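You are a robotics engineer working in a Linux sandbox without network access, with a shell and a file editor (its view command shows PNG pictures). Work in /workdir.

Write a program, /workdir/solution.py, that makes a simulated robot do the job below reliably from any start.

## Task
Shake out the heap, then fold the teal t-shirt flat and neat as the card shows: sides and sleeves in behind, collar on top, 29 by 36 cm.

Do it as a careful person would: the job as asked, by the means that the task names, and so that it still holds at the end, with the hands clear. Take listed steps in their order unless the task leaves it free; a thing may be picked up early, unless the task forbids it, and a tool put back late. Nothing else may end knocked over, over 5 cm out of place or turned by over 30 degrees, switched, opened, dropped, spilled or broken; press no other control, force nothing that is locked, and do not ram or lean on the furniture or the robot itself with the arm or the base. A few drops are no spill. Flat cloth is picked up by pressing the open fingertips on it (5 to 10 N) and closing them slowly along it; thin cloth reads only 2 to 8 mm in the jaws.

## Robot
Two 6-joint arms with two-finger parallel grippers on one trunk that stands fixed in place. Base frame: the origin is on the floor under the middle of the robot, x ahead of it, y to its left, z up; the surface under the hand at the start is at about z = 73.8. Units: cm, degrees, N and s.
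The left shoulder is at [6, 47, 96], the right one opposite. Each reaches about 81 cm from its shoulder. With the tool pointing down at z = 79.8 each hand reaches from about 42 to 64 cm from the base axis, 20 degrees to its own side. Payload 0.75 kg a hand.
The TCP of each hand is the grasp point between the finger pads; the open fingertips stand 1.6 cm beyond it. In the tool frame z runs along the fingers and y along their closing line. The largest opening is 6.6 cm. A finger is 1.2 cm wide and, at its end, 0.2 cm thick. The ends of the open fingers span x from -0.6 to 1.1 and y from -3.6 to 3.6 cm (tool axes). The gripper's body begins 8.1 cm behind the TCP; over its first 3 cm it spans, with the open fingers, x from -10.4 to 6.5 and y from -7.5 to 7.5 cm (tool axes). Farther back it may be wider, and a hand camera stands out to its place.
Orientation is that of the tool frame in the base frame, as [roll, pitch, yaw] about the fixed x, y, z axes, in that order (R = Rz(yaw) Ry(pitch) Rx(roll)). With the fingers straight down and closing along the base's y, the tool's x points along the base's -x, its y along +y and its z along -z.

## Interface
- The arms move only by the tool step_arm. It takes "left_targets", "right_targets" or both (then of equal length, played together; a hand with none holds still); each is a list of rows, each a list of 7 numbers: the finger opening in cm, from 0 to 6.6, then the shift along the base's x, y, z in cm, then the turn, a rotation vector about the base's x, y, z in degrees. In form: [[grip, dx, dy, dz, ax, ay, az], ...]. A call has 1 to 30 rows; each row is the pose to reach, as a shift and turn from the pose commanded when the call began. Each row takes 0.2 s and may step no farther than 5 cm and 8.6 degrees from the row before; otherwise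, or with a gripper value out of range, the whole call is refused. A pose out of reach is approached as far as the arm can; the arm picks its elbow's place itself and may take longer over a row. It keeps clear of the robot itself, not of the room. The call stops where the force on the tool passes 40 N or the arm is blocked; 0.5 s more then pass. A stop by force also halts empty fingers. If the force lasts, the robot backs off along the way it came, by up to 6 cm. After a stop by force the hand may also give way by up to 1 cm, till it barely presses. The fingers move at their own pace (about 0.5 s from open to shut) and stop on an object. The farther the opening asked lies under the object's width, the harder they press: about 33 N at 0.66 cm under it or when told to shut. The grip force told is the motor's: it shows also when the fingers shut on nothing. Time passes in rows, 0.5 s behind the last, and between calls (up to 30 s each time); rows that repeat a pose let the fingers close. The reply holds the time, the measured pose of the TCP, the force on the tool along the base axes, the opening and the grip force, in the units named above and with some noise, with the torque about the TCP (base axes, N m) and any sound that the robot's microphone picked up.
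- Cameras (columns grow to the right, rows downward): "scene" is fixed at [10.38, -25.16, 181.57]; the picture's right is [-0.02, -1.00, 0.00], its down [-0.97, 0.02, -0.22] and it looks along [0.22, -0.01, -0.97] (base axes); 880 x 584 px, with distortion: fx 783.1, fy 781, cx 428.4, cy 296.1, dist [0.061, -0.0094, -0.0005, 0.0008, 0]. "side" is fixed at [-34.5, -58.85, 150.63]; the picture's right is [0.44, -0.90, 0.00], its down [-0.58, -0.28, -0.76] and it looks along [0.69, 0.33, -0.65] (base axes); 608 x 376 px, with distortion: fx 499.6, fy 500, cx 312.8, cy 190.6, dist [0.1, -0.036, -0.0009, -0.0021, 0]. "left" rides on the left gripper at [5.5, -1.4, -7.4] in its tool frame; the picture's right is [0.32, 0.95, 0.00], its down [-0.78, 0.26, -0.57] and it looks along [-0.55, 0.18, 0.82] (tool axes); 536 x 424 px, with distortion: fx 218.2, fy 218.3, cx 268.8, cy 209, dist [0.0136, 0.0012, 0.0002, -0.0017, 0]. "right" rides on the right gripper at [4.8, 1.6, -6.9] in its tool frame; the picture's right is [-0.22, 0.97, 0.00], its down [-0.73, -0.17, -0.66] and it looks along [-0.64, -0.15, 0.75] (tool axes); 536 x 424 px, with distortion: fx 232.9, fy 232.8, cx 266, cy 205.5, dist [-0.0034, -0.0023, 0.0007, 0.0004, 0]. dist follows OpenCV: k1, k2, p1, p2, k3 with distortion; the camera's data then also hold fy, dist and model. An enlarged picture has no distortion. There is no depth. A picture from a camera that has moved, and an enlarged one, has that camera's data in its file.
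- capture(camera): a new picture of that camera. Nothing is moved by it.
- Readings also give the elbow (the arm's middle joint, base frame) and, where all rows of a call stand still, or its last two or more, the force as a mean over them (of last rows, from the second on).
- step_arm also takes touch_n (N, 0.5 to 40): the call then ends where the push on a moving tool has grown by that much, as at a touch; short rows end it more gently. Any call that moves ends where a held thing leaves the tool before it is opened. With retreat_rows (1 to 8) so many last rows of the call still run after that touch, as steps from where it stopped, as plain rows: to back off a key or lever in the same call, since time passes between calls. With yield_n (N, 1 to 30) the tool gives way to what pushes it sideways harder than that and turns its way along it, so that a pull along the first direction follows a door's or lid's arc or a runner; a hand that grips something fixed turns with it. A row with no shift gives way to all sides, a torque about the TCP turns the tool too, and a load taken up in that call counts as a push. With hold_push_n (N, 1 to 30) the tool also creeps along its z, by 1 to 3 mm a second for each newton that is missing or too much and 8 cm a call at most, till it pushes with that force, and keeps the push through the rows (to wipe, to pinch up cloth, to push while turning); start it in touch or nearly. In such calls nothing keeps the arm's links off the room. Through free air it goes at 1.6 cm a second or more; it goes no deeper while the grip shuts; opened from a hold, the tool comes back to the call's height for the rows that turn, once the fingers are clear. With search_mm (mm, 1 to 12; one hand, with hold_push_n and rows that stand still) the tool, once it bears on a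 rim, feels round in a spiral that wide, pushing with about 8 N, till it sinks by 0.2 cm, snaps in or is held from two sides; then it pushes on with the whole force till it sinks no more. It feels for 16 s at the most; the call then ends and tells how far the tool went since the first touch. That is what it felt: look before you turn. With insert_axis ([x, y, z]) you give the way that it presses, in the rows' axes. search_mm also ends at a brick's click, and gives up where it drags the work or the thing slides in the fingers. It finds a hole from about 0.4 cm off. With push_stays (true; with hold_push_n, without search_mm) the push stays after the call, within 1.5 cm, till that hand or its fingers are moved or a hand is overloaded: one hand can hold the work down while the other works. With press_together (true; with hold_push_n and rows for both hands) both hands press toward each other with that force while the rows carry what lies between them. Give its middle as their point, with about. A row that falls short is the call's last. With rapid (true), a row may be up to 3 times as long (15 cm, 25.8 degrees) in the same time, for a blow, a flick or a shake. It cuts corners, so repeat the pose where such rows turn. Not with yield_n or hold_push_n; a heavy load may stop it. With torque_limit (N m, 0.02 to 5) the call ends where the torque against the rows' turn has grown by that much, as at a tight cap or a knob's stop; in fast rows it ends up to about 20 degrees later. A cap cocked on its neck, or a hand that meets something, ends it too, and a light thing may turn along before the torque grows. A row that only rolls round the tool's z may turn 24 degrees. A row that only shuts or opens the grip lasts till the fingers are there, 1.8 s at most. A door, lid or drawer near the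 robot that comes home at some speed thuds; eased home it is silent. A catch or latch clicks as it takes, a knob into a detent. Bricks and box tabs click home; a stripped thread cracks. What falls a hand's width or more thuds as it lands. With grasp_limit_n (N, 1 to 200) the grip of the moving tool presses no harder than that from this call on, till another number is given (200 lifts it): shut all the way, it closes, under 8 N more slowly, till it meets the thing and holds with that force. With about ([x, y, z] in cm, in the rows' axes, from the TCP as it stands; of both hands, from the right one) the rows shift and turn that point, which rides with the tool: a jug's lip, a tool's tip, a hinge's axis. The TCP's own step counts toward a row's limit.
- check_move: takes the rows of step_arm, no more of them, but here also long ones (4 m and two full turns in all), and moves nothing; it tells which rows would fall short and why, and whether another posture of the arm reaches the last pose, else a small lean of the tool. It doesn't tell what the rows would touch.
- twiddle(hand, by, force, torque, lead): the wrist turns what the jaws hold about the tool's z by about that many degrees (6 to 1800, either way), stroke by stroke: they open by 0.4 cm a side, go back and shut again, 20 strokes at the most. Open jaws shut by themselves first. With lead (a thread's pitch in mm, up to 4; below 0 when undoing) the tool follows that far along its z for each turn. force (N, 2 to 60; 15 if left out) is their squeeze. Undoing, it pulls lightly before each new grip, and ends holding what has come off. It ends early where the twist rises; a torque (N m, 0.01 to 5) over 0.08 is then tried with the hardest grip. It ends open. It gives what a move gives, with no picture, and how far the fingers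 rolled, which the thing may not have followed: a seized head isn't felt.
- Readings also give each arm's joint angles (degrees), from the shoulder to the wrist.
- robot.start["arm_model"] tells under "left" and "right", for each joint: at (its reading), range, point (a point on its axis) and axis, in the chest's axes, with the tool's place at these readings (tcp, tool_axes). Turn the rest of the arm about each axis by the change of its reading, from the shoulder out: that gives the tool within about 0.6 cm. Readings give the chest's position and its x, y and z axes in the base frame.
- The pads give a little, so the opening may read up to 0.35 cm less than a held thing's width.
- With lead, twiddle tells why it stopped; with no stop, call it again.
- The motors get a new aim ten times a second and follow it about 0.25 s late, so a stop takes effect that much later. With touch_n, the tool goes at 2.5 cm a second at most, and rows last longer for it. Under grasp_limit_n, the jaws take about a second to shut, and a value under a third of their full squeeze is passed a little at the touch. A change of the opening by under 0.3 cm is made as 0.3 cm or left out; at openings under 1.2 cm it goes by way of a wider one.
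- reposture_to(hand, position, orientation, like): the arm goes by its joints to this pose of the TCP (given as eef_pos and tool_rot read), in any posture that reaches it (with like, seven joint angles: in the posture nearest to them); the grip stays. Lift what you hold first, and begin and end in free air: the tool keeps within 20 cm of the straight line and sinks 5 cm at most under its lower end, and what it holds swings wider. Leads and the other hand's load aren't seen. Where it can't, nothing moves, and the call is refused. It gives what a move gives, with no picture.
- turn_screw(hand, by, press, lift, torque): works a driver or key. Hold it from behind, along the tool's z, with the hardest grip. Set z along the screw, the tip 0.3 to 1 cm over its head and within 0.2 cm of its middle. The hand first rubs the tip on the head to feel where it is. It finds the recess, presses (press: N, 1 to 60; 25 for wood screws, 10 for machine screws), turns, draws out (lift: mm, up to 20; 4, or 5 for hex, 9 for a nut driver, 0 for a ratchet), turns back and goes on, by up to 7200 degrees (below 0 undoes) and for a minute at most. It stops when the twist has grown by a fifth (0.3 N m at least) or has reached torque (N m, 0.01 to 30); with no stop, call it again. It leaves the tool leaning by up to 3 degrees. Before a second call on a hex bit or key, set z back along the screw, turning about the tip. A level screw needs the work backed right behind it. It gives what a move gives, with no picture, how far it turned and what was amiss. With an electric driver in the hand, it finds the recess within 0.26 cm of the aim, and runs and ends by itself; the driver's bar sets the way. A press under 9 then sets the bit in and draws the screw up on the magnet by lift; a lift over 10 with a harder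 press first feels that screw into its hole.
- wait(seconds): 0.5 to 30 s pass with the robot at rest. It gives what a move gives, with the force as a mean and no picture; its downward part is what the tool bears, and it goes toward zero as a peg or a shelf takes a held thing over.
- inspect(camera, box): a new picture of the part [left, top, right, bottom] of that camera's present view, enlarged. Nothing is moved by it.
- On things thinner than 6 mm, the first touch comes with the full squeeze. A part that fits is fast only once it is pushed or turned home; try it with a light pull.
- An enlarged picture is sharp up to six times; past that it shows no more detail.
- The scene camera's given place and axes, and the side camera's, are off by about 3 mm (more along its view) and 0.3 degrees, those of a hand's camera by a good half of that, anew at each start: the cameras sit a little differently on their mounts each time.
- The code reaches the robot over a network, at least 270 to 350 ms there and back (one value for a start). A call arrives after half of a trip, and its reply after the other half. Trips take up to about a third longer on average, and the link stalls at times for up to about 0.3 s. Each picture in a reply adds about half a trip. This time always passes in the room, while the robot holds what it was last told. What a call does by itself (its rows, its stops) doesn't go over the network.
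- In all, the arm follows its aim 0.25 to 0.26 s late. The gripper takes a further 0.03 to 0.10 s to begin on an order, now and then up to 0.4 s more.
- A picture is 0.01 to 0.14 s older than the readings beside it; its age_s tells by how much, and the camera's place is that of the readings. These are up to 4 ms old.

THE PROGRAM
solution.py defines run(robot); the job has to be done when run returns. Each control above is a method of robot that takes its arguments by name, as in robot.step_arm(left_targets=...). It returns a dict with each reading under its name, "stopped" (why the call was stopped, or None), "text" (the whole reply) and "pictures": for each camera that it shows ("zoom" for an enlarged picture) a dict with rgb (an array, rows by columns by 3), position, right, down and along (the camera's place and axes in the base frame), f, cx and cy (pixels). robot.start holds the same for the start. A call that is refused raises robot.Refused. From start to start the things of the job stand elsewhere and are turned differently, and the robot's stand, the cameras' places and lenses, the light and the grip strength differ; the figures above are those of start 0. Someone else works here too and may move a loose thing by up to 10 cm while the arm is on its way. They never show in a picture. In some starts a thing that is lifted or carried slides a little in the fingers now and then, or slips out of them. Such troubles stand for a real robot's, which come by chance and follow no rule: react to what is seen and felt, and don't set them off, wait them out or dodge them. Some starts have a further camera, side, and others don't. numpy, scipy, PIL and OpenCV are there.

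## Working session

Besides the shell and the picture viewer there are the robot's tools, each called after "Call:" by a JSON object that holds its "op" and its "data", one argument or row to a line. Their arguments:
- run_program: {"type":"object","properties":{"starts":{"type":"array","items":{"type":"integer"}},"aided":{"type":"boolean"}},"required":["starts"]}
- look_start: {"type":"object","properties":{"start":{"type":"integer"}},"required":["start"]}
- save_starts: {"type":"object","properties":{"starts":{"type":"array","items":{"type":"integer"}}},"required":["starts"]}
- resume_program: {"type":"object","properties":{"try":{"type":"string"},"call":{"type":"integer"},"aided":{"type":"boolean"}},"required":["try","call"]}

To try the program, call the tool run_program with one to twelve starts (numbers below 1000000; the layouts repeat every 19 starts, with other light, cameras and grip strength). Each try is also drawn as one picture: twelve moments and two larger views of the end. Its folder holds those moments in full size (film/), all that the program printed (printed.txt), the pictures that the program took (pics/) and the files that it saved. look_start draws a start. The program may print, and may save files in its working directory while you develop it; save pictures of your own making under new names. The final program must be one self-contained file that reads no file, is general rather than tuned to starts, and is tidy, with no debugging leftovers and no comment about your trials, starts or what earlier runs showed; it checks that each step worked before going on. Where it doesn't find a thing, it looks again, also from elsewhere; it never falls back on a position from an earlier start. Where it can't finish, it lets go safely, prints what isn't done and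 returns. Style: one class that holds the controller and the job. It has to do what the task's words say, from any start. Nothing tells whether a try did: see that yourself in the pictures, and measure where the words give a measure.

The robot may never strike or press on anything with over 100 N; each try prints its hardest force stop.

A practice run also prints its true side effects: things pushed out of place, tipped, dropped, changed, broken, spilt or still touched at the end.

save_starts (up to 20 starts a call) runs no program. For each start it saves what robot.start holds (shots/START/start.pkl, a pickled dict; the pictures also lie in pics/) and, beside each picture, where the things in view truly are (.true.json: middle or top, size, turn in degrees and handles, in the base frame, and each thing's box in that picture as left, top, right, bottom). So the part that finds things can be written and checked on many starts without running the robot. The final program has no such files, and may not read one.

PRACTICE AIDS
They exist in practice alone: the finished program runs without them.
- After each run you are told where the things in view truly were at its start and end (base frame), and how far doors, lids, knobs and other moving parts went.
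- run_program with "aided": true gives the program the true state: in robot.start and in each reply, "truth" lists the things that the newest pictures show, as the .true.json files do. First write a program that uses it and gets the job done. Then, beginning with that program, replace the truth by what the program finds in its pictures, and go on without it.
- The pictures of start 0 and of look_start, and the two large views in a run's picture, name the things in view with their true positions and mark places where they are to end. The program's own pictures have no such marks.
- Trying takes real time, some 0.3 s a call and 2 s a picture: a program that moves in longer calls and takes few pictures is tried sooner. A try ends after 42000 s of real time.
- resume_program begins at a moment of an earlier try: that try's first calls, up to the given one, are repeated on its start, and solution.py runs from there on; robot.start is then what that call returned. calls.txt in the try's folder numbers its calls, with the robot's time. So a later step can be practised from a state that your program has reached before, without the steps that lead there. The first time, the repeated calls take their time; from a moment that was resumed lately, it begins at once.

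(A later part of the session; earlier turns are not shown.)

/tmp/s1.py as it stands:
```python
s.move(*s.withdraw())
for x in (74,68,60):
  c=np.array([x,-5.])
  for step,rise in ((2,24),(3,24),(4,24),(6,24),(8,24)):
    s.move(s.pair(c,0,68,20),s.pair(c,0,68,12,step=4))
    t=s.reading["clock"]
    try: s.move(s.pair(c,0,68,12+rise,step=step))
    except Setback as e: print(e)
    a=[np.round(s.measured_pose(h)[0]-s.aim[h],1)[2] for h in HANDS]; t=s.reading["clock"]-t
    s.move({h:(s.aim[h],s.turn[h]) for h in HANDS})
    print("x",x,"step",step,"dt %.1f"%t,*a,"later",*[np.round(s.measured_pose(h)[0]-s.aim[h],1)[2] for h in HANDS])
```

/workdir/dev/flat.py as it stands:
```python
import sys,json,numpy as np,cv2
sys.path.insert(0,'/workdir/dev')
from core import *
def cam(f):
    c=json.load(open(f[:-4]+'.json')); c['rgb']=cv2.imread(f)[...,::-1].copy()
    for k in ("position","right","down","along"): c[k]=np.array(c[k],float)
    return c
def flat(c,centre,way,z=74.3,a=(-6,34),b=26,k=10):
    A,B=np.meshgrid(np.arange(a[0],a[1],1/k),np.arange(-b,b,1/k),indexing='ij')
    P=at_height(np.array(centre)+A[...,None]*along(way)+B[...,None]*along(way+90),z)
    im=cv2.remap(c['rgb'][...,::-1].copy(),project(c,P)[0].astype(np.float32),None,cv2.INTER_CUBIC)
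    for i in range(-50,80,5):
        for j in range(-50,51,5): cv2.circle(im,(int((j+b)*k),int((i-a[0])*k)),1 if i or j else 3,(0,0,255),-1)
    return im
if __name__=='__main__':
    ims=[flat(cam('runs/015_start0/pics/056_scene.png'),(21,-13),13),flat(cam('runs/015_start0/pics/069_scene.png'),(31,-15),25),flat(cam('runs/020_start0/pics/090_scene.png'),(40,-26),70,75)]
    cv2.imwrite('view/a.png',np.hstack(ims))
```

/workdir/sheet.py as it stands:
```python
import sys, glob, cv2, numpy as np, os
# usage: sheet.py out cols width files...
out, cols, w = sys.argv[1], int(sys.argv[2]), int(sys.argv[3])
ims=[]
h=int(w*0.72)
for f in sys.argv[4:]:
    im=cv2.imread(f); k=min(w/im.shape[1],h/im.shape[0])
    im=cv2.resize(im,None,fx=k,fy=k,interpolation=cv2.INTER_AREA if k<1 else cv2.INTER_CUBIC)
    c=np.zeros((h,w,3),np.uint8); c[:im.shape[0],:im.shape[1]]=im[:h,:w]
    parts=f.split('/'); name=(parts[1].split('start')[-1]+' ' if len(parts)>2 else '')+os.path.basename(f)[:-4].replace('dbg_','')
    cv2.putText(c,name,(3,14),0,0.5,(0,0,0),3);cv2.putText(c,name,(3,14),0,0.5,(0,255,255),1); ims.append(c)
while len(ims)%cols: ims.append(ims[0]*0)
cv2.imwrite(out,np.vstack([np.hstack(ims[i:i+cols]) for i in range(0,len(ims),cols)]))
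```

```bash
cd /workdir && cat src/d_unfold.py src/e_fold.py src/z_tail.py src/devwrap.py
```

```text
    # ---------------------------------------------------------------- shaking out

    def find_shirt(self):
        for _ in range(3):
            self.survey()
            if self.shirt.sum() > 100 * MAP_SCALE ** 2:
                return
        raise Setback("the shirt was not found")

    def take_heap(self):
        """Takes the shirt by its thickest part, and tells with which hand."""
        if any(norm(self.aim[hand] - self.lookout(hand)[0]) > 3 for hand in HANDS):
            self.let_go(0)
        self.find_shirt()
        depth = ndimage.distance_transform_edt(self.shirt) / MAP_SCALE
        worth = {hand: np.minimum(depth, 2 * self.access[hand]) for hand in HANDS}
        hand = max(HANDS, key=lambda hand: worth[hand].max() - SIDE[hand])
        xy = GRID[np.unravel_index(worth[hand].argmax(), MAP_SHAPE)]
        self.pinch({hand: (xy, self.azimuth(hand, xy))}, 5.0, thick=True)
        return hand

    def dangle(self, hand):
        """Shakes the shirt from one hand, high up, and tells how far down it hangs."""
        other = OTHER[hand]
        free = GRID[(self.on_table > 8) & (GRID[..., 0] > 31) & (self.access[other] > 5)]
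        xy = free[norm(free - self.shoulder[hand][:2]).argmin()]
        top = self.above(xy, 86)
        while not len(self.tilts(hand, top)):
            top = top - UP
        facing, toward = self.azimuth(hand, xy), self.azimuth(other, xy)
        watch = self.above(self.shoulder[other][:2] + 27 * along(toward), 38), attitude(toward, 55), OPEN
        self.move({hand: (at_height(self.aim[hand], max(self.aim[hand][2], self.table + 14)),), "step": 5})
        self.check_hold([hand])
        self.move({other: (self.aim[other] + UP, None, OPEN), "rows": 2},
                  {hand: (self.above(xy, 45), facing), other: (at_height(self.aim[other], self.table + 50),)},
                  {hand: (top,), other: watch, "step": 10},
                  *[{hand: (top - dip * UP,), "step": 13} for dip in (12, 0, 12, 0)], {"rows": 3})
        self.check_hold([hand])
        camera = self.picture(other)
        aside, drop = np.meshgrid(np.arange(-20, 20, 0.5), np.arange(20, 100, 0.5))
        pixels, seen = project(camera, at_height(xy + aside[..., None] * along(toward + 90), top[2] - drop))
        cloth = largest(seen & (sample(camera["teal"], pixels) > 0.5))
        if not cloth.any():
            raise Setback("no shirt hangs from the hand")
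        return float(drop[cloth].max())

    def take_lowest(self, hand, length):
        """Trails the dangling shirt's lowest tip onto the table and pinches it with the other hand."""
        other, start = OTHER[hand], self.aim[hand][:2]
        end = start + 32 * along(12 + 18 * SIDE[hand])
        height = min(length + 3, self.aim[hand][2] - self.table)
        self.move({hand: (self.above(start, height),)},
                  {hand: (self.above(end, max(min(length, height) - 30, 10)),), other: self.lookout(other), "step": 6})
        self.survey(hands=())
        points = GRID[self.shirt & (self.access[other] > -2)]
        if not len(points):
            raise Setback("the shirt's tip was not found")
        tip = points[np.argmax(points @ (start - end))]
        xy = tip + 2.0 * unit(points[norm(points - tip) < 5].mean(0) - tip)
        self.pinch({other: (xy, self.azimuth(other, xy))})

    def hold_far_ends(self):
        """Passes the shirt from hand to hand by its lowest tip, till the hands hold two far ends of it."""
        holding = [hand for hand in HANDS if self.holds(hand)]
        hand = holding[0] if holding else self.take_heap()
        for turn in range(4):
            length = self.dangle(hand)
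            self.take_lowest(hand, length)
            hand = OTHER[hand]
            if length > 68 and (turn or holding):
                break
        return length

    def hang_out(self, rest, height):
        """Lifts the shirt between both hands, draws it taut and shakes it. Tells the hands' span."""
        self.note_hold()
        self.move({hand: (at_height(self.aim[hand], max(self.aim[hand][2], self.table + 18)),) for hand in HANDS} | {"step": 4.5})
        self.check_hold()
        centre = np.array([54.0, -4.0])
        legs = [self.pair(centre, 0, 0.85 * rest, height - 8)]
        for span in rest * np.array([0.92, 1.0, 1.08]):
            self.move(*legs, self.pair(centre, 0, span, height, step=4))
            legs = []
            if self.tension() > 3.5:
                break
        self.move(*[self.pair(centre, 0, span, height + rise, step=11) for rise in (4, -6, 4, -6, 2)])
        self.check_hold()
        return span

    def spread(self, rest, hem_side=0):
        """Lays the shirt flat from any two held points, and tells where these end.
        Where one is a hem corner, hem_side is its side, and the other corner is laid within reach."""
        span = self.hang_out(rest, 54)
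        half = span / 2.16

        def cost(place):
            costs = (sum(shortfall(lookup(self.access[hand], place(0, SIDE[hand] * half)), 2.5, 4) for hand in HANDS)
                     + sum(shortfall(lookup(self.on_table, place(*spot)), 3, 0.3) for spot in ((-38, 14), (-20, half - 8)))
                     + sum(shortfall(lookup(self.off_card, place(*spot)), 5, 0.6) for spot in ((-38, -16), (-20, 5 - half)))
                     + shortfall(place(-40, 0)[..., 0], 28, 0.5))
            if hem_side:
                hand = "right" if hem_side > 0 else "left"
                costs += shortfall(lookup(self.access[hand], place(-37, hem_side * (half - 22))), 7, 0.6)
            return costs

        centre, way = self.best_place((71, -3, 0), cost)
        self.move(self.pair(centre - 47 * along(way), way, span, 48), {"rows": 2},
                  *self.sweep(centre, way, (-41, 43, span, 3), (-6, 9, span, 4.5), (-1, 4, span - 3, 3), (0, 2.8, 2 * half, 1.5)))
        self.check_hold()
        held = np.array([self.measured_pose(hand)[0][:2] for hand in HANDS])
        self.let_go()
        self.find_shirt()
        return held

    def can_pinch(self, spots):
        arms = [np.linspace(self.shoulder[hand][:2], spots[hand], 30) for hand in HANDS]
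        return norm(arms[0][:, None] - arms[1]).min() > 14 and all(lookup(self.access[hand], spots[hand]) > 0 for hand in HANDS)

    def next_hold(self, held):
        """Chooses two free points of the spread shirt: the hem's corners, or else one of them and a point
        that will lay the other one free. Tells the hand for that corner, both places and the other point."""
        agreement, locate = self.recognise(held)
        if agreement < 0.72:
            raise Setback("the spread shirt was not recognised")
        for partner in HEM_CORNER, SHOULDER, COLLAR, SLEEVE_TIP:
            for hand, side in itertools.product(HANDS, (1, -1)):
                points = {hand: np.multiply(HEM_CORNER, [side, 1]), OTHER[hand]: np.multiply(partner, [-side, 1])}
                found = {holder: locate(point) for holder, point in points.items()}
                if min(clear for _, clear in found.values()) > 1:
                    spots = {holder: self.rim_spot(found[holder][0], 6 if points[holder][1] > 55 else 16) for holder in HANDS}
                    if self.can_pinch(spots):
                        return hand, spots, partner
        raise Setback("no hem corner lies free")

    def hold_hem(self):
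        """Shakes the shirt out, till each hand holds a corner of its hem."""
        held = self.spread(min(self.hold_far_ends(), 78) - 2)
        for _ in range(3):
            hand, spots, partner = self.next_hold(held)
            self.pinch({holder: (xy, self.azimuth(holder, xy)) for holder, xy in spots.items()})
            if partner == HEM_CORNER:
                return
            held = self.spread(norm(np.multiply(partner, [-1, 1]) - HEM_CORNER) - 5, SIDE[hand])
        raise Setback("the hem's corners did not come free")

    def change_hands(self, span):
        """Puts the hem's corners down where both hands reach them, and takes each with the other hand."""
        self.move(self.pair(np.array([44.0, -18.0]), 65, span - 4, 62), self.pair(np.array([45.0, -21.0]), 75, span - 6, 45),
                  self.pair(np.array([44.0, -21.0]), 80, span - 8, 20, step=6), self.pair(np.array([42.0, -6.0]), 88, 32, 7, step=4),
                  self.pair(np.array([41.5, -1.5]), 90, 29, 2.8, step=2))
        self.check_hold()
        spots = {OTHER[hand]: self.aim[hand][:2] for hand in HANDS}
        self.let_go(0.5)
        self.find_shirt()
        spots = {hand: self.rim_spot(xy + [0, 2], 6) for hand, xy in spots.items()}
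        self.pinch({hand: (xy, self.azimuth(hand, xy)) for hand, xy in spots.items()})

    def lay_open(self):
        """Lays the shirt down from its hem, front up and collar near. Tells the direction from collar to hem."""
        def cost(place):
            return (sum(shortfall(lookup(self.access[hand], place(33, SIDE[hand] * 22)), 4, 2)
                        + shortfall(lookup(self.access[hand], place(47, SIDE[hand] * 23)), -3, 0.5) for hand in HANDS)
                    + shortfall(lookup(self.on_table, place(26, 24)), 3) + shortfall(lookup(self.on_table, place(4, 16)), 0, 0.3)
                    + sum(shortfall(lookup(self.off_card, place(*spot)), 3) for spot in ((8, -23), (16, -30), (24, -30)))
                    + sum(shortfall(place(-2, aside)[..., 0], 23, 3) for aside in (-10, 10)))

        collar, way = self.best_place((26, -10, 8), cost)
        for _ in range(3):
            span = self.hang_out(2 * HEM_CORNER[0] - 4, 70)
            self.move(self.pair(collar - 4 * along(way), way, span, 69), {"rows": 3},
                      *self.sweep(collar, way, (1, 63, span, 3), (44, 21, span, 4.5)))
            self.check_hold()
            self.survey(hands=())
            body = collar + np.mgrid[10:34, -16:17].reshape(2, -1).T @ frame(way)
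            if lookup(self.known & ~self.shirt, body).mean() > 0.1:
                raise Setback("the shirt did not hang open from its hem")
            if self.find_print(way):
                self.move(*self.sweep(collar, way, (48, 13, span - 2, 4)))
                self.let_go()
                return way
            self.move(self.pair(collar + 22 * along(way), way, span, 58))
            self.change_hands(span)
        raise Setback("the shirt's front did not come up")

    # ---------------------------------------------------------------- folding

    def look_at_front(self, way):
        self.find_shirt()
        found = self.find_print(way)
        if not found:
            raise Setback("the print is not on top")
        return found

    def fold_across(self, way):
        """Takes the open shirt by its sides and lays it down with the hem's half behind."""
        origin, print_way = self.look_at_front(way)
        way = (way + print_way) / 2
        middle = origin + PRINT_TO_CREASE * along(way)
        sides = {hand: self.reach_of_cloth(middle, way + 90 * SIDE[hand]) for hand in HANDS}
        if not all(19 < side < 30 for side in sides.values()):
            raise Setback("the shirt's sides do not lie open")
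        self.pinch({hand: (middle + (min(sides[hand], 25) - 2.0) * along(way + 90 * SIDE[hand]), way - 90 * SIDE[hand])
                    for hand in HANDS}, 3.5)
        centre, way, rest = self.note_hold()
        span = rest + 3
        self.move(*self.sweep(centre, way, (-2, 14, rest + 1, 4), (-8, 46, span, 6), (-8, 40, span, 8), (-8, 47, span, 8)))
        self.check_hold()

        def cost(place):
            shoulder = place(-32.5, WIDTH / 2)
            return (sum(shortfall(lookup(self.access[hand], place(0, SIDE[hand] * 22)), 1, 2) for hand in HANDS)
                    + shortfall(lookup(self.on_table, shoulder), 6, 2) + shortfall(shoulder[..., 0], 29, 2)
                    + shortfall(-norm(shoulder - self.shoulder["right"][:2]), -52)
                    + sum(shortfall(lookup(self.off_card, place(*spot)), 4, 0.6) for spot in ((-33, -24), (-24, -30), (-16, -30))))

        crease, way = self.best_place((62, 0, 24), cost)
        self.move(*self.drape(crease, way, span, LENGTH, 6, 3), self.pair(crease, way, rest + 0.5, 2.6, step=1.5))
        self.check_hold()
        self.let_go()
        return way

    def scoop(self, way):
        """Takes all layers along the line of the left fold: at the shoulder, where they lie open, and at the crease."""
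        origin, way = self.look_at_front(way)
        middle, ahead = origin + HELD_LINE * along(way + 90), along(way)
        to_shoulder, to_crease = (self.reach_of_cloth(middle, way + turn) for turn in (180, 0))
        if not 29 < to_shoulder + to_crease < 38:
            raise Setback("the fold across is not where it should be")
        turn = attitude(way, 10, -90)
        outer_tip = self.above(middle - (to_shoulder + 0.9) * ahead, 0)
        self.seat({"left": self.fingertips_at("left", middle + (to_crease - 1.8) * ahead, way - 90),
                   "right": (outer_tip - turn.apply([0, -OPEN / 2 - 0.2, FINGERTIP]), turn)}, {"left": 4.5, "right": OPEN})
        self.shut({"left": -0.3 * UP, "right": at_height(1.8 * ahead, -0.4)}, 8, hold_push_n=2)

    def fold_sides(self):
        """Lays the far side down, the front back over it, and the held side in under it."""
        centre, way, rest = self.note_hold()
        span = rest + 2.5
        self.move(*self.sweep(centre, way, (0, 12, rest + 1, 3), (5, 35, span, 6)))
        self.check_hold()

        def cost(place):
            return (sum(shortfall(lookup(self.access[hand], place(ahead, SIDE[hand] * 14)), margin)
                        for hand in HANDS for ahead, margin in ((0, 7), (25, 3)))
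                    + shortfall(lookup(self.off_card, place(10, -22)), 6))

        edge, way = self.best_place((38, -7, 0), cost)
        self.move(*self.sweep(edge, way, (0, 57, span, 6), (0, 53, span, 8), (0, 59, span, 8)), {"rows": 2},
                  *self.sweep(edge, way, (1, 54, span, 3), (14, 47, span, 4), (24, 38, span, 4)),
                  *self.sweep(edge, way, (24.5, 22, span, 4), lean=(40, 20)))
        self.picture("side"); self.survey(()); self.picture("left")
        self.move(*self.sweep(edge, way, (15, 12, span, 4), (6, 5, span, 3), lean=(40, 15)))
        self.picture("side"); self.survey(())
        self.move(*self.sweep(edge, way, (0, 3, span, 2), lean=(30, 28)))
        self.picture("side"); self.survey(())
        self.check_hold()
        self.let_go()
        return way + 90
    def work(self):
        for _ in range(2):
            try:
                if self.access is None:
                    self.find_room()
                self.hold_hem()
                self.scoop(self.fold_across(self.lay_open()))
                self.look_at_front(self.fold_sides())
                return
            except Setback as setback:
                print(f"Starting over: {setback}")


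def run(robot):
    ShirtFolder(robot).work()


import time as _time, pickle as _pickle


_LOG = open("log.txt", "w", buffering=1)
_print = print


def print(*a):
    _print(*a, file=_LOG)
    if not str(a[0]).startswith(("#", ">", "<", "STATE", "  ")):
        _print(*a)


def to_px(xy):
    return tuple(int(round(v)) for v in ((MAP_CORNER - np.asarray(xy)[:2]) * MAP_SCALE)[::-1])


class Dev(ShirtFolder):
    KEEP = ("table", "touches", "grey", "camera_skew", "edges", "card", "twist")

    def __init__(s, robot):
        s.n, s.t0, s.truth, s.robot, s.im = 0, _time.time(), None, robot, None
        s.note(robot.start)
        if "left_eef_pos" not in robot.start:
            robot.start.update(robot.wait(seconds=0.5)); s.n += 1
        super().__init__(robot)

    def restore(s, st):
        s.n += st.pop("n")
        s.__dict__.update(st); s.card = np.array(s.card); s.edges = np.array(s.edges); s.camera_skew = {h: np.array(v) for h, v in s.camera_skew.items()}
        s.map_table()
        for h in HANDS:
            w = s.reading[h + "_gripper_width"]; s.grip[h] = 0 if w < 1.3 else min(OPEN, w)

    def state(s):
        plain = lambda v: {k: plain(x) for k, x in v.items()} if isinstance(v, dict) else None if v is None else np.round(v, 3).tolist()
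        print("STATE", {"n": s.n, **{k: plain(getattr(s, k)) for k in s.KEEP}})

    def note(s, r):
        for t in r.get("truth") or []:
            if "shirt" in t["name"]:
                s.truth = t

    def call(s, name, **k):
        t = _time.time()
        r = super().call(name, **k)
        s.n += 1
        s.note(r)
        msg = "#%d %s %.0f/%.0f" % (s.n, k.get("camera", name), _time.time() - t, _time.time() - s.t0)
        if "left_eef_pos" in r:
            msg += " t=%.1f" % r["clock"]
            for h in HANDS:
                if h + "_targets" in k:
                    f = lambda v: " ".join("%.1f" % x for x in v)
                    msg += " | %s [%s] e[%s] F[%s] w%.2f g%.0f" % (h[0], f(r[h + "_eef_pos"]), f(r[h + "_eef_pos"] - s.aim[h] - k[h + "_targets"][-1][1:4]), f(r[h + "_force"]), r[h + "_gripper_width"], r[h + "_grip_force"])
        if name == "capture":
            _pickle.dump(({k: v for k, v in s.reading.items() if k not in ("pictures", "text")}, s.truth, {k: getattr(s, k) for k in s.KEEP},
                          {**r["pictures"][k["camera"]], "rgb": cv2.imencode(".jpg", r["pictures"][k["camera"]]["rgb"][..., ::-1], [1, 96, cv2.IMWRITE_JPEG_SAMPLING_FACTOR, cv2.IMWRITE_JPEG_SAMPLING_FACTOR_444])[1]}),
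                         open("cap_%03d_%s.pkl" % (s.n, k["camera"]), "wb"))
        extra = [l for l in r["text"].split("\n") if not l.startswith(("left_", "right_", "chest", "clock", "taken", "stops so far", "left joints", "right joints"))]
        print(msg, *(["!!"] + extra if any(extra) else []))
        return r

    def survey(s, *a, **k):
        super().survey(*a, **k)
        s.im = s.colours[..., ::-1].copy(); s.imname = "dbg_%03d.jpg" % s.n
        for m, c in ((s.shirt, (0, 255, 255)), (s.on_table > 0, (0, 0, 255)), (s.off_card < 0, (0, 0, 255))):
            cv2.drawContours(s.im, cv2.findContours(m.astype(np.uint8), cv2.RETR_LIST, cv2.CHAIN_APPROX_NONE)[0], -1, c, 1)
        if s.truth:
            print("   TRUTH", s.truth["own_corners"], "neck", s.truth["neck"], "open", s.truth["lies_open"], "top", s.truth["top_z"])
            for name, p in zip("HhSsN", s.truth["own_corners"] + [s.truth["neck"]]):
                cv2.circle(s.im, to_px(p), 2, (255, 0, 255), -1); cv2.putText(s.im, name, to_px(p), 0, 0.5, (255, 0, 255), 1)
        cv2.imwrite(s.imname, s.im)
        s.state()

    def mark(s, pts, colour=(0, 0, 255), closed=None):
        if s.im is None:
            return
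        if closed is None:
            for p in pts:
                cv2.circle(s.im, to_px(p), 5, colour, 1)
        else:
            cv2.polylines(s.im, [np.array([to_px(p) for p in pts])], closed, colour, 1)
        cv2.imwrite(s.imname, s.im)

    def recognise(s, held):
        ag, locate = super().recognise(held)
        print("< recognise", held.round(1).tolist(), round(ag, 3), [np.round(np.append(*locate(np.array(p))), 1).tolist() for p in (HEM_CORNER, (-23.75, 0))])
        s.mark([locate(p)[0] for a, b in zip(PATTERN, np.roll(PATTERN, -1, 0)) for p in np.linspace(a, b, 12)], (255, 255, 255), True)
        return ag, locate

    def seat(s, poses, *a, **k):
        s.mark([p + FINGERTIP * R.apply(UP) for p, R in poses.values()])
        return super().seat(poses, *a, **k)

    def shut(s, shifts, rows, **k):
        if rows == 8:
            s.picture("right")
        return super().shut(shifts, rows, **k)


def _trace(name):
    def f(s, *a, **k):
        short = lambda v: np.round(v, 2).tolist() if isinstance(v, (np.ndarray, float)) and np.size(v) < 9 else [short(x) for x in v] if isinstance(v, (tuple, list)) else {k: short(x) for k, x in v.items()} if isinstance(v, dict) and len(v) < 9 else v if isinstance(v, (str, int, bool, np.bool_, type(None))) else "."
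        if name not in QUIET:
            print(">", name, *short(a))
        out = getattr(ShirtFolder, name)(s, *a, **k)
        if out is not None:
            print("<", name, short(out))
        return out
    setattr(Dev, name, f)


QUIET = ("tension", "best_place", "offset_seen", "reach_of_cloth", "note_hold", "find_print")
for _n in [n for n in vars(ShirtFolder) if n not in vars(Dev) and not n.startswith("_") and n not in "measured_pose adopt_pose azimuth facing reaches tilts track move play above lookout withdraw pair fingertips_at shut holds check_hold span picture view align find_edge find_card map_table find_shirt let_go sweep drape look_at_front rim_spot can_pinch".split()]:
    _trace(_n)


def run(robot):
    s = Dev(robot)
    if RESUME:
        s.restore(RESUME)
    try:
        exec(SCRIPT, {**globals(), "s": s})
    except Exception as e:
        import traceback
        print("  ", traceback.format_exc())
        print("EXC", repr(e)[:200], [f.name for f in traceback.extract_tb(e.__traceback__) if f.name != "f"][2:])
```

```bash
cd /workdir && cat dev/s1.py dev/ed.py dev/fin.py dev/s_full.py lg.sh; ls runs | tail -30; ls runs/032_start0; ./lg.sh runs/032_start0 200 | tail -70
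```

```text
s.move(*s.withdraw())
s.scoop(s.fold_across(12))
s.look_at_front(s.fold_sides()); s.picture("side")
A,B,C,D,F,Z,W=('/workdir/src/'+n for n in ('a_head.py','b_motion.py','c_vision.py','d_unfold.py','e_fold.py','z_tail.py','devwrap.py'))
def sub(p,a,b,n=1):
    s=open(p).read(); assert a in s,(p,a); open(p,'w').write(s.replace(a,b) if n==0 else s.replace(a,b,n))
def cut(p,start,end,new):
    s=open(p).read(); a=s.index(start); b=s.index(end,a+1) if end else len(s); open(p,'w').write(s[:a]+new+s[b:])
import sys,glob,re; sys.path.insert(0,'/workdir/dev')
from flat import *
import os
run=sys.argv[1]; P='/workdir/runs/%s/'%run; L=open(P+'log.txt').read()
os.system('rm -f view/c_*')
fp=[eval(x) for x in re.findall(r'< find_print (.*)',L)]
S=sorted(glob.glob(P+'pics/*scene.png'))
o,w=fp[-2]; cv2.imwrite('view/c_1.png',flat(cam(S[1]),np.array(o)-20*along(w),w,74.4,a=(-5,41),b=30,k=10))
o,w=fp[-1]; cv2.imwrite('view/c_2.png',flat(cam(S[-1]),np.array(o)-20*along(w)-[.5,0],w,75.8,a=(-5,41),b=30,k=10))
for i,f in enumerate(sorted(glob.glob(P+'pics/*side.png'))[-4:]): cv2.imwrite('view/c_%d.png'%(i+3),cv2.imread(f)[70:240,180:416])
os.system('python3 sheet.py view/a.png 3 560 view/c_*')
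try:
    s.find_room(); s.hold_hem(); s.scoop(s.fold_across(s.lay_open())); s.look_at_front(s.fold_sides()); print("END", s.truth["top_z"] - s.table)
finally:
    s.survey(())
#!/bin/bash
grep -v -e STATE -e '^  File' -e '^    ' runs/$1/log.txt | cut -c1-${2:-200}
022_start7
022_start9
023_start1
023_start12
023_start13
023_start17
023_start3
023_start35
023_start5
023_start9
024_start3
025_start3
026_start35
027_start35
028_start0
028_start1
028_start12
028_start13
028_start15
028_start17
028_start2
028_start3
028_start35
028_start5
028_start7
028_start9
029_start0
030_start0
031_start0
032_start0
calls.txt
cap_038_scene.pkl
cap_039_left.pkl
cap_040_right.pkl
cap_042_left.pkl
cap_043_right.pkl
cap_051_scene.pkl
cap_052_left.pkl
cap_053_right.pkl
cap_055_left.pkl
cap_056_right.pkl
cap_059_right.pkl
cap_064_side.pkl
cap_065_scene.pkl
cap_066_left.pkl
cap_068_side.pkl
cap_069_scene.pkl
cap_071_side.pkl
cap_072_scene.pkl
cap_074_scene.pkl
cap_075_left.pkl
cap_076_right.pkl
cap_077_side.pkl
dbg_040.jpg
dbg_053.jpg
dbg_065.jpg
dbg_069.jpg
dbg_072.jpg
dbg_076.jpg
film
film.png
log.txt
pics
printed.txt
solution.pygrep: runs/runs/032_start0/log.txt: No such file or directory
```

View /workdir/start0/pics/000_scene.png

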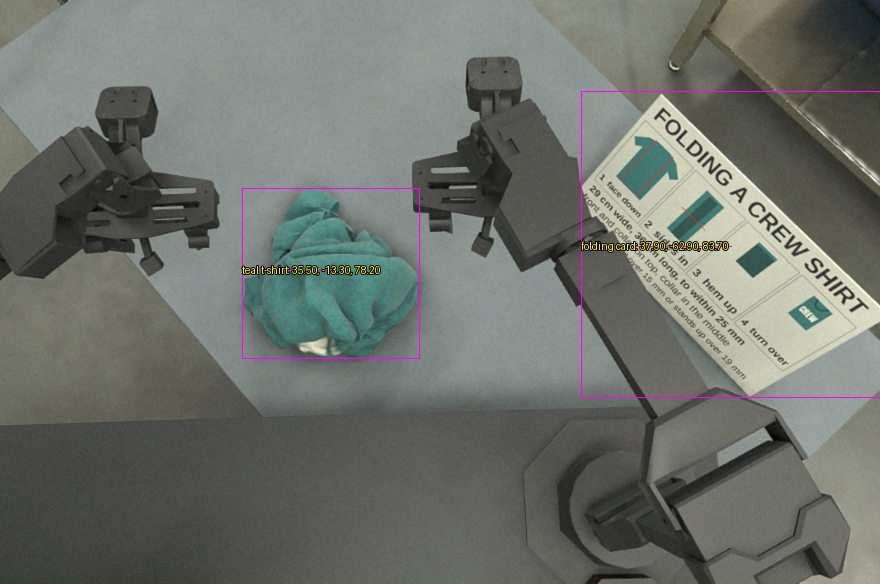

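```bash
cd /workdir && python3 dev/fin.py runs/032_start0 && ls -la view/a.png
```

```text
Traceback (most recent call last):
  File "/workdir/dev/fin.py", line 4, in <module>
    run=sys.argv[1]; P='/workdir/runs/%s/'%run; L=open(P+'log.txt').read()
                                                  ~~~~^^^^^^^^^^^^^
FileNotFoundError: [Errno 2] No such file or directory: '/workdir/runs/runs/032_start0/log.txt'
```

```bash
cd /workdir && python3 dev/fin.py 032_start0 && ./lg.sh 032_start0 220 | tail -70; cat runs/032_start0/printed.txt | tail; cat shots/0/pics/*scene*.true.json 2>/dev/null | head -60; ls shots/0 shots/0/pics
```

```text
#37 step_arm 2/2 t=92.5 | l [47.4 43.8 118.8] e[-0.6 -0.2 0.9] F[-3.6 -0.9 -2.6] w6.60 g0 | r [47.6 -51.8 118.3] e[-0.4 0.2 0.4] F[-3.7 1.3 -1.9] w6.60 g0
> fold_across 12
#38 scene 1/3
#39 left 1/4
#40 right 1/5
   TRUTH [[79.8, -26.0, 76.6], [67.8, 16.3, 74.9], [36.4, 10.8, 60.2], [41.2, -35.1, 74.0]] neck [22.0, -12.5, 74.1] open 0.73 top 78.4
< find_print [[37.73, -9.42], 14.5]
< reach_of_cloth 22.5
< reach_of_cloth 24.6
> pinch {'left': [[48.61, 14.2], -76.75], 'right': [[58.49, -27.76], 103.25]} 3.5
#41 step_arm 2/7 t=97.2 | l [48.1 14.2 81.1] e[-0.5 -0.0 1.3] F[1.1 -0.7 0.5] w3.50 g0 | r [57.7 -27.4 80.2] e[-0.8 0.4 0.5] F[0.4 -0.5 0.6] w3.50 g0
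#42 left 1/8
< offset_seen [0.2, -0.8]
#43 right 1/9
< offset_seen [0.0, -0.4]
#44 step_arm 2/11 t=99.9 | l [47.8 13.4 77.5] e[-1.0 0.0 0.8] F[-2.0 1.8 1.2] w3.50 g0 | r [57.6 -27.7 77.1] e[-0.8 0.4 0.3] F[-1.5 -0.5 0.6] w3.50 g0
#45 step_arm 16/27 t=102.5 | l [48.9 13.1 75.7] e[0.1 -0.3 -1.8] F[-3.8 2.1 8.5] w3.50 g0 | r [58.7 -28.0 75.6] e[0.3 0.1 -1.4] F[-3.3 -1.2 7.5] w3.52 g0
#46 step_arm 39/66 t=106.2 | l [49.3 12.9 75.7] e[0.4 -0.1 0.0] F[0.2 0.2 10.1] w0.55 g5 | r [58.9 -27.9 75.6] e[0.2 0.1 -0.0] F[-0.8 -0.1 7.1] w0.20 g33
#47 step_arm 15/81 t=107.6 | l [48.5 13.6 78.3] e[-0.9 0.7 -2.4] F[1.1 -0.5 -2.9] w0.25 g33 | r [58.1 -28.3 78.2] e[-0.9 -0.3 -2.5] F[1.0 0.4 -2.2] w0.20 g33
< note_hold [[54.12, -7.52], 13.23, 41.98]
#48 step_arm 22/103 t=110.7 | l [41.7 12.0 120.0] e[0.5 -0.5 -0.8] F[-2.9 3.3 -4.7] w0.25 g33 | r [51.7 -31.0 120.5] e[0.2 0.2 -0.4] F[-3.8 -1.5 -3.8] w0.20 g33
< best_place [[65.0, -4.0], 20.0]
#49 step_arm 51/154 t=116.9 | l [57.1 15.8 76.0] e[-0.6 -0.2 -0.4] F[-5.4 2.0 4.6] w0.25 g33 | r [72.0 -24.3 76.1] e[-0.3 -0.4 -0.3] F[0.0 0.9 2.0] w0.20 g33
#50 step_arm 31/185 t=121.0 | l [48.7 44.6 116.3] e[0.7 0.6 -1.5] F[0.9 0.1 -1.4] w6.58 g0 | r [48.1 -52.7 117.6] e[0.1 -0.7 -0.3] F[-3.3 0.7 -2.7] w6.58 g0
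< fold_across 20.0
> scoop 20.0
#51 scene 1/186
#52 left 1/187
#53 right 1/188
   TRUTH [[46.4, -37.1, 74.0], [30.2, 5.8, 74.0], [39.0, 16.1, 64.2], [52.3, -35.2, 76.3]] neck [33.5, -14.5, 74.1] open 0.5 top 77.4
< find_print [[50.72, -8.24], 22.5]
< reach_of_cloth 16.4
< reach_of_cloth 17.5
#54 step_arm 3/191 t=127.7 | l [59.7 10.7 78.8] e[-0.2 0.1 -0.6] F[1.0 -0.7 0.6] w4.67 g0 | r [32.7 -2.0 80.1] e[0.0 -0.4 -0.1] F[0.3 0.5 1.2] w6.58 g0
#55 left 1/192
< offset_seen [-0.6, -0.4]
#56 right 1/193
< offset_seen [-0.2, -0.4]
#57 step_arm 6/199 t=130.4 | l [59.2 10.4 76.2] e[-0.1 0.3 -0.2] F[-4.1 2.6 8.2] w4.67 g0 | r [32.5 -2.4 77.0] e[0.0 -0.3 -0.2] F[0.0 0.0 1.4] w6.58 g0
#58 step_arm 26/225 t=132.8 | l [59.3 10.2 76.3] e[-0.0 0.1 0.1] F[-2.8 2.0 6.6] w4.40 g1 | r [32.5 -2.0 75.9] e[0.1 -0.0 -1.2] F[-1.9 -5.1 10.6] w6.60 g0
#59 right 5/230
#60 step_arm 42/272 t=136.9 | l [58.7 10.1 76.3] e[-0.6 -0.2 0.0] F[4.5 -2.5 5.2] w0.65 g5 | r [34.2 -1.2 75.7] e[-0.0 0.1 -0.0] F[0.8 1.4 2.6] w0.65 g15
#61 step_arm 22/294 t=138.9 | l [58.2 10.5 79.2] e[-0.5 0.5 -2.1] F[1.1 -2.5 -2.0] w0.40 g33 | r [34.2 -1.9 79.2] e[0.0 -0.7 -1.6] F[1.0 0.7 -1.9] w0.40 g33
> fold_sides
< note_hold [[46.42, 4.42], -65.33, 26.97]
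#62 step_arm 29/322 t=141.8 | l [61.0 4.7 108.5] e[-0.9 -1.3 -0.3] F[-7.5 0.9 -2.0] w0.40 g33 | r [36.4 -6.2 108.4] e[1.3 0.0 -0.4] F[1.7 -1.6 -2.4] w0.42 g33
< best_place [[38.0, -13.0], 10.0]
#63 step_arm 52/375 t=147.8 | l [59.5 5.5 96.4] e[-0.0 -0.3 0.6] F[1.2 -1.5 0.9] w0.38 g33 | r [64.5 -22.1 95.9] e[-0.2 1.2 0.1] F[0.1 1.8 1.3] w0.40 g33
#64 side 7/381
#65 scene 8/389
   TRUTH [[57.0, -20.3, 74.0], [61.9, -20.2, 86.4], [58.0, -11.4, 75.7], [59.2, -18.0, 74.0]] neck [67.7, -25.7, 87.6] open 0.16 top 97.3
#66 left 8/397
#67 step_arm 37/434 t=152.2 | l [41.1 2.4 79.7] e[-0.2 -0.2 0.9] F[0.1 -4.3 0.2] w0.38 g32 | r [46.2 -25.5 79.1] e[-0.3 0.9 0.2] F[0.0 4.8 0.8] w0.40 g33
#68 side 4/437
#69 scene 6/443
   TRUTH [[56.9, -20.4, 74.0], [50.5, -22.2, 74.4], [56.9, -11.8, 74.9], [59.2, -18.0, 73.9]] neck [56.1, -27.3, 74.3] open 0.29 top 80.6
#70 step_arm 21/464 t=155.2 | l [35.5 2.1 76.5] e[0.1 0.6 -0.4] F[2.1 -6.1 -1.0] w0.38 g33 | r [40.2 -26.6 77.2] e[-0.4 0.9 0.3] F[-0.1 4.5 -0.4] w0.40 g33
#71 side 4/468
#72 scene 6/474
   TRUTH [[56.6, -21.2, 74.0], [45.0, -23.5, 74.0], [52.9, -13.2, 74.5], [59.1, -18.3, 73.9]] neck [51.5, -28.5, 74.0] open 0.32 top 78.3
#73 step_arm 26/500 t=161.0 | l [47.9 44.5 118.5] e[-0.1 0.5 0.7] F[-3.7 -0.3 -2.0] w6.55 g0 | r [48.1 -52.1 118.1] e[0.1 -0.1 0.3] F[-4.2 1.1 -3.0] w6.60 g0
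< fold_sides 100.0
#74 scene 1/501
#75 left 1/502
#76 right 1/502
   TRUTH [[56.6, -21.2, 74.0], [45.1, -23.2, 74.0], [52.8, -13.0, 74.5], [59.1, -18.3, 73.9]] neck [51.7, -28.5, 74.1] open 0.33 top 78.2
< find_print [[53.06, -10.86], 99.5]
#77 side 1/503
{"time_s": 0.0, "things": [{"name": "teal t-shirt", "centre": [35.5, -13.3, 78.2], "corners": [[35.8, -24.8, 74.1], [50.8, -9.0, 74.6], [33.9, -0.4, 74.9], [25.6, -13.3, 80.0]], "top_z": 88.3, "own_corners": [[42.1, -20.0, 74.2], [33.3, -13.7, 74.0], [50.2, -11.4, 75.0], [35.3, -22.4, 74.0]], "lies_open": 0.12, "neck": [30.8, -2.9, 74.3], "box": [242, 188, 419, 358]}, {"name": "folding card", "centre": [37.9, -62.9, 83.7], "size": [36.0, 14.3, 19.6], "yaw": -141.0, "tilt": 0, "foot_top_z": [73.8, 93.5], "box": [581, 91, 889, 397]}]}shots/0:
pics
start.pkl

shots/0/pics:
000_left.json
000_left.png
000_left.true.json
000_right.json
000_right.png
000_right.true.json
000_scene.json
000_scene.png
000_scene.true.json
000_side.json
000_side.png
000_side.true.json
```

View /workdir/view/a.png

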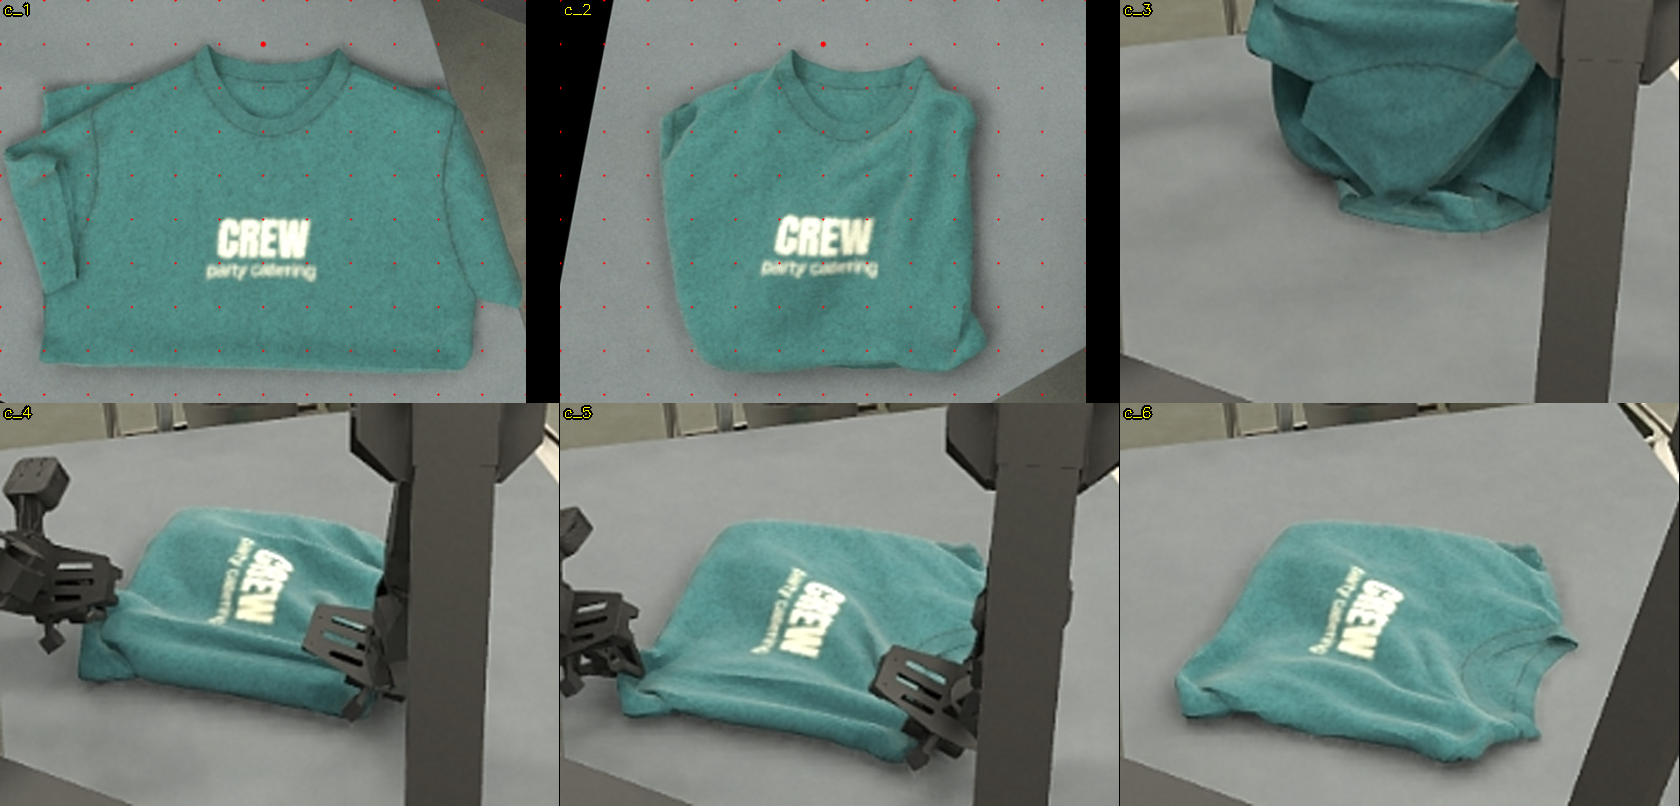

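```bash
cd /workdir && python3 dev/fin.py 031_start0 && ./lg.sh 031_start0 220 | tail -28 | grep -v -e '^#.. side' -e '^#.. scene'; grep -A22 'def fold_sides' runs/031_start0/solution.py | tail -12
```

```text
#54 step_arm 3/254 t=127.5 | l [60.6 12.0 78.9] e[-0.1 0.1 -0.5] F[0.9 -0.6 0.6] w4.40 g0 | r [34.8 -0.5 80.0] e[0.1 -0.4 -0.3] F[0.3 0.5 1.2] w6.60 g0
#55 left 1/255
< offset_seen [-0.6, -0.8]
#56 right 1/256
< offset_seen [-0.2, -0.2]
#57 step_arm 10/266 t=130.3 | l [60.0 11.0 76.4] e[-0.1 -0.1 -0.0] F[-2.7 1.1 6.3] w4.40 g0 | r [34.6 -0.6 76.9] e[0.1 -0.3 -0.3] F[0.3 -0.2 1.1] w6.60 g0
#58 step_arm 31/297 t=132.8 | l [60.2 10.9 76.4] e[0.1 -0.1 0.0] F[-2.3 1.0 6.1] w4.42 g0 | r [34.5 -0.2 75.9] e[-0.0 0.0 -1.0] F[-3.5 -4.9 11.9] w6.60 g0
#59 right 6/303
#60 step_arm 49/352 t=136.8 | l [59.6 10.9 76.5] e[-0.6 -0.1 0.0] F[4.3 -3.2 4.9] w0.75 g11 | r [36.0 0.7 75.7] e[-0.2 0.2 -0.1] F[-0.6 0.6 3.2] w0.62 g13
#61 step_arm 27/379 t=138.8 | l [59.1 11.6 79.2] e[-0.5 0.8 -2.3] F[2.1 -1.6 -2.0] w0.68 g9 | r [36.0 -0.1 79.0] e[0.0 -0.8 -1.6] F[1.7 0.7 -2.1] w0.40 g33
#62 step_arm 13/392 t=140.4 | l [59.2 11.6 79.3] e[-0.4 0.7 -2.2] F[2.9 -2.9 -1.4] w0.65 g14
#63 step_arm 13/405 t=142.0 | l [59.1 11.6 79.4] e[-0.5 0.7 -2.0] F[-1.5 -0.5 -2.1] w0.55 g33
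#64 right 4/409
#65 left 4/413
> fold_sides
< note_hold [[47.76, 5.78], -66.61, 25.72]
#66 step_arm 38/451 t=146.2 | l [62.0 5.9 108.1] e[-0.7 -0.9 -0.7] F[-7.4 0.8 -1.1] w0.53 g33 | r [38.0 -4.3 107.4] e[1.2 0.1 -1.5] F[3.3 2.2 -1.1] w0.40 g33
< best_place [[37.0, -14.0], 10.0]
#67 step_arm 72/523 t=153.2 | l [53.0 3.1 88.6] e[0.0 -0.0 0.3] F[0.0 -2.6 0.5] w0.47 g33 | r [57.6 -23.9 86.8] e[-0.3 0.8 -1.4] F[3.4 3.7 -0.5] w0.40 g33
#68 step_arm 37/560 t=156.2 | l [35.6 -0.1 76.8] e[0.9 1.2 -0.1] F[5.2 -6.7 4.8] w0.47 g33 | r [39.0 -26.6 76.8] e[-0.2 0.1 -0.0] F[3.2 3.4 -0.1] w0.40 g33
#69 step_arm 27/587 t=160.1 | l [47.9 44.8 118.3] e[-0.1 0.8 0.5] F[-3.3 -0.1 -2.4] w6.58 g0 | r [48.2 -52.2 118.1] e[0.2 -0.2 0.2] F[-3.6 1.4 -2.3] w6.60 g0
< fold_sides 100.0
#71 left 1/589
#72 right 1/590
   TRUTH [[53.8, -21.6, 74.0], [43.0, -24.7, 74.0], [47.9, -14.4, 74.0], [53.1, -17.6, 73.9]] neck [52.2, -28.9, 74.3] open 0.34 top 78.6
< find_print [[53.3, -11.41], 100.5]

        edge, way = self.best_place((36, -7, 0), cost)
        self.move(*self.sweep(edge, way, (0, 57, span, 6), (0, 53, span, 8), (0, 59, span, 8)), {"rows": 2},
                  *self.sweep(edge, way, (2, 54, span, 3), (18, 46, span, 4), (29, 37, span, 4), (29.5, 24, span, 4),
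                              (16, 12, span, 4), (3, 4.5, span - 1, 3), (0, 3, rest, 1.5)))
        self.check_hold()
        self.let_go()
        return way + 90
    def work(self):
        for _ in range(2):
            try:
                if self.access is None:
```

View /workdir/view/a.png

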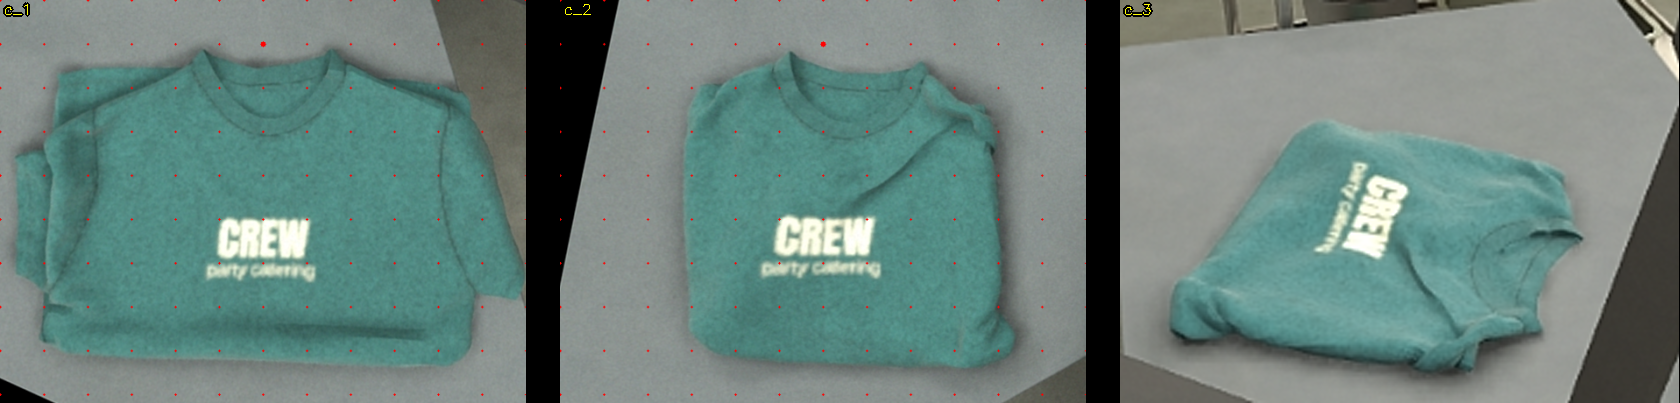

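```bash
cd /workdir && cat sheet.py dev/t_print.py dev/t_dry.py; wc -l dev/mock2.py; for r in runs/028_*; do n=$(awk '/^#/{split($1,a,"#"); n=a[2]} /^< recognise/{printf "%s ", n}' $r/log.txt); echo $r $n; done; for r in runs/023_* runs/022_*; do n=$(awk '/^#/{split($1,a,"#"); n=a[2]} /^< recognise/{printf "%s ", n}' $r/log.txt 2>/dev/null); echo $r $n; done
```

```text
import sys, glob, cv2, numpy as np, os
# usage: sheet.py out cols width files...
out, cols, w = sys.argv[1], int(sys.argv[2]), int(sys.argv[3])
ims=[]
h=int(w*0.72)
for f in sys.argv[4:]:
    im=cv2.imread(f); k=min(w/im.shape[1],h/im.shape[0])
    im=cv2.resize(im,None,fx=k,fy=k,interpolation=cv2.INTER_AREA if k<1 else cv2.INTER_CUBIC)
    c=np.zeros((h,w,3),np.uint8); c[:im.shape[0],:im.shape[1]]=im[:h,:w]
    parts=f.split('/'); name=(parts[1].split('start')[-1]+' ' if len(parts)>2 else '')+os.path.basename(f)[:-4].replace('dbg_','')
    cv2.putText(c,name,(3,14),0,0.5,(0,0,0),3);cv2.putText(c,name,(3,14),0,0.5,(0,255,255),1); ims.append(c)
while len(ims)%cols: ims.append(ims[0]*0)
cv2.imwrite(out,np.vstack([np.hstack(ims[i:i+cols]) for i in range(0,len(ims),cols)]))
import sys,os,runpy,numpy as np,cv2,glob
sys.path.insert(0,'/workdir/dev'); import mock2
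os.makedirs('/tmp/mock',exist_ok=True); os.chdir('/tmp/mock')
M=runpy.run_path('/workdir/solution.py'); globals().update({k:v for k,v in M.items() if not k.startswith('__') and k!='print'})
def load(run,n,hands=True):
    first=n-2 if hands else n
    s=Dev(mock2.Mock(run,first-1))
    L=[eval(l[6:]) for l in open('/workdir/runs/%s/log.txt'%run) if l.startswith('STATE')]
    s.restore([l for l in L if l['n']<=n][-1]); s.survey(HANDS if hands else ()); return s
if __name__=='__main__':
    ims=[]
    for run,n,h,way in (('028_start0',60,0,8),('028_start0',65,1,8),('028_start17',53,1,6),('028_start17',62,1,22),('028_start3',66,1,8),('028_start3',66,1,-80),('028_start12',65,1,8),('028_start0',37,1,-60)):
        s=load(run,n,h); r=s.find_print(way); print(run,n,r,np.round(s.print_size,1))
        c=to_px(r[0]); im=s.colours[...,::-1].copy(); im2=im.copy(); im2[s.bare]=(0,0,255)
        for i in (im,im2):
            i=cv2.resize(i[c[1]-45:c[1]+35,c[0]-40:c[0]+40],None,fx=3,fy=3,interpolation=cv2.INTER_CUBIC)
            d=-along(r[1]+90)[::-1]*100; cv2.line(i,tuple((np.array([121,136])+d).astype(int)),tuple((np.array([121,136])-d).astype(int)),(0,255,255),1); ims.append(i)
    cv2.imwrite('/workdir/view/a.png',np.vstack([np.hstack(ims[0::2]),np.hstack(ims[1::2])]))
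import sys,glob,os,time,runpy; sys.path.insert(0,'/workdir/dev')
import mock2, numpy as np
os.makedirs('/tmp/mock',exist_ok=True); os.chdir('/tmp/mock'); os.system('rm -f *')
G=runpy.run_path('/workdir/solution.py'); globals().update({k:v for k,v in G.items() if k[0]!='_' and k!='print'})
ROOMS={1:((47,-2),(53.6,-35,35)),13:((40,-.5),(44.3,-44.4,35)),15:((37,0),(32.3,-45,45)),5:((49,.5),(43.6,-36.9,44)),9:((46,-1),(31.8,-36.9,68.6)),35:((43,1.5),(56.8,-40,26)),0:((39,2),(47,-46,40))}
for k,(edge,card) in ROOMS.items():
    class T(Dev):
        def best_place(s,*a):
            s.bp=super().best_place(*a); out.append((s.bp[0].tolist(),float(s.bp[1]))); return s.bp
        def survey(s,*a,**k): s.shirt=s.known=np.ones(MAP_SHAPE,bool)
        def rim_spot(s,xy,roam): return xy-[0,2]
        def find_print(s,way):
            s.k+=1
            return None if s.k==1 else (s.bp[0]+19*along(s.bp[1]),s.bp[1])
        def reach_of_cloth(s,start,way):
            d=abs(wrap(way-s.bp[1])); return 15.5 if d<10 else 17 if d>170 else 24
    out=[]; s=T(mock2.Mock('0')); s.k=0; p0=[18,0]+edge[1]*along(edge[0]-90); s.edges,s.card=[np.append(p0+d,edge[0]-a) for d,a in ((0,0),(67*along(edge[0]),90),(68*along(edge[0]-90),180))],np.array(card); s.map_table(); s.move(*s.withdraw())
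    for side in (1,-1):
        s.pinch({h:(xy,s.azimuth(h,xy)) for h,xy in zip(HANDS,np.array([[71,35.],[59,-33]] if side>0 else [[60,26.],[73,-38]]))})
        s.spread(70,side)
    s.pinch({h:(xy,s.azimuth(h,xy)) for h,xy in zip(HANDS,np.array([[70,29.],[37,8]]))})
    s.scoop(s.fold_across(s.lay_open())); s.fold_sides()
    print(k,out,round(s.reading['clock']))
44 dev/mock2.py
runs/028_start0 37 50
runs/028_start1
runs/028_start12 37 50
runs/028_start13 37
runs/028_start15 37 50
runs/028_start17 38
runs/028_start2
runs/028_start3 38 51
runs/028_start35 37
runs/028_start5
runs/028_start7
runs/028_start9 46
runs/023_start1
runs/023_start12
runs/023_start13
runs/023_start17
runs/023_start3
runs/023_start35
runs/023_start5
runs/023_start9
runs/022_start1
runs/022_start12
runs/022_start13
runs/022_start14
runs/022_start15
runs/022_start17
runs/022_start3
runs/022_start35
runs/022_start4
runs/022_start5
runs/022_start7
runs/022_start9
```

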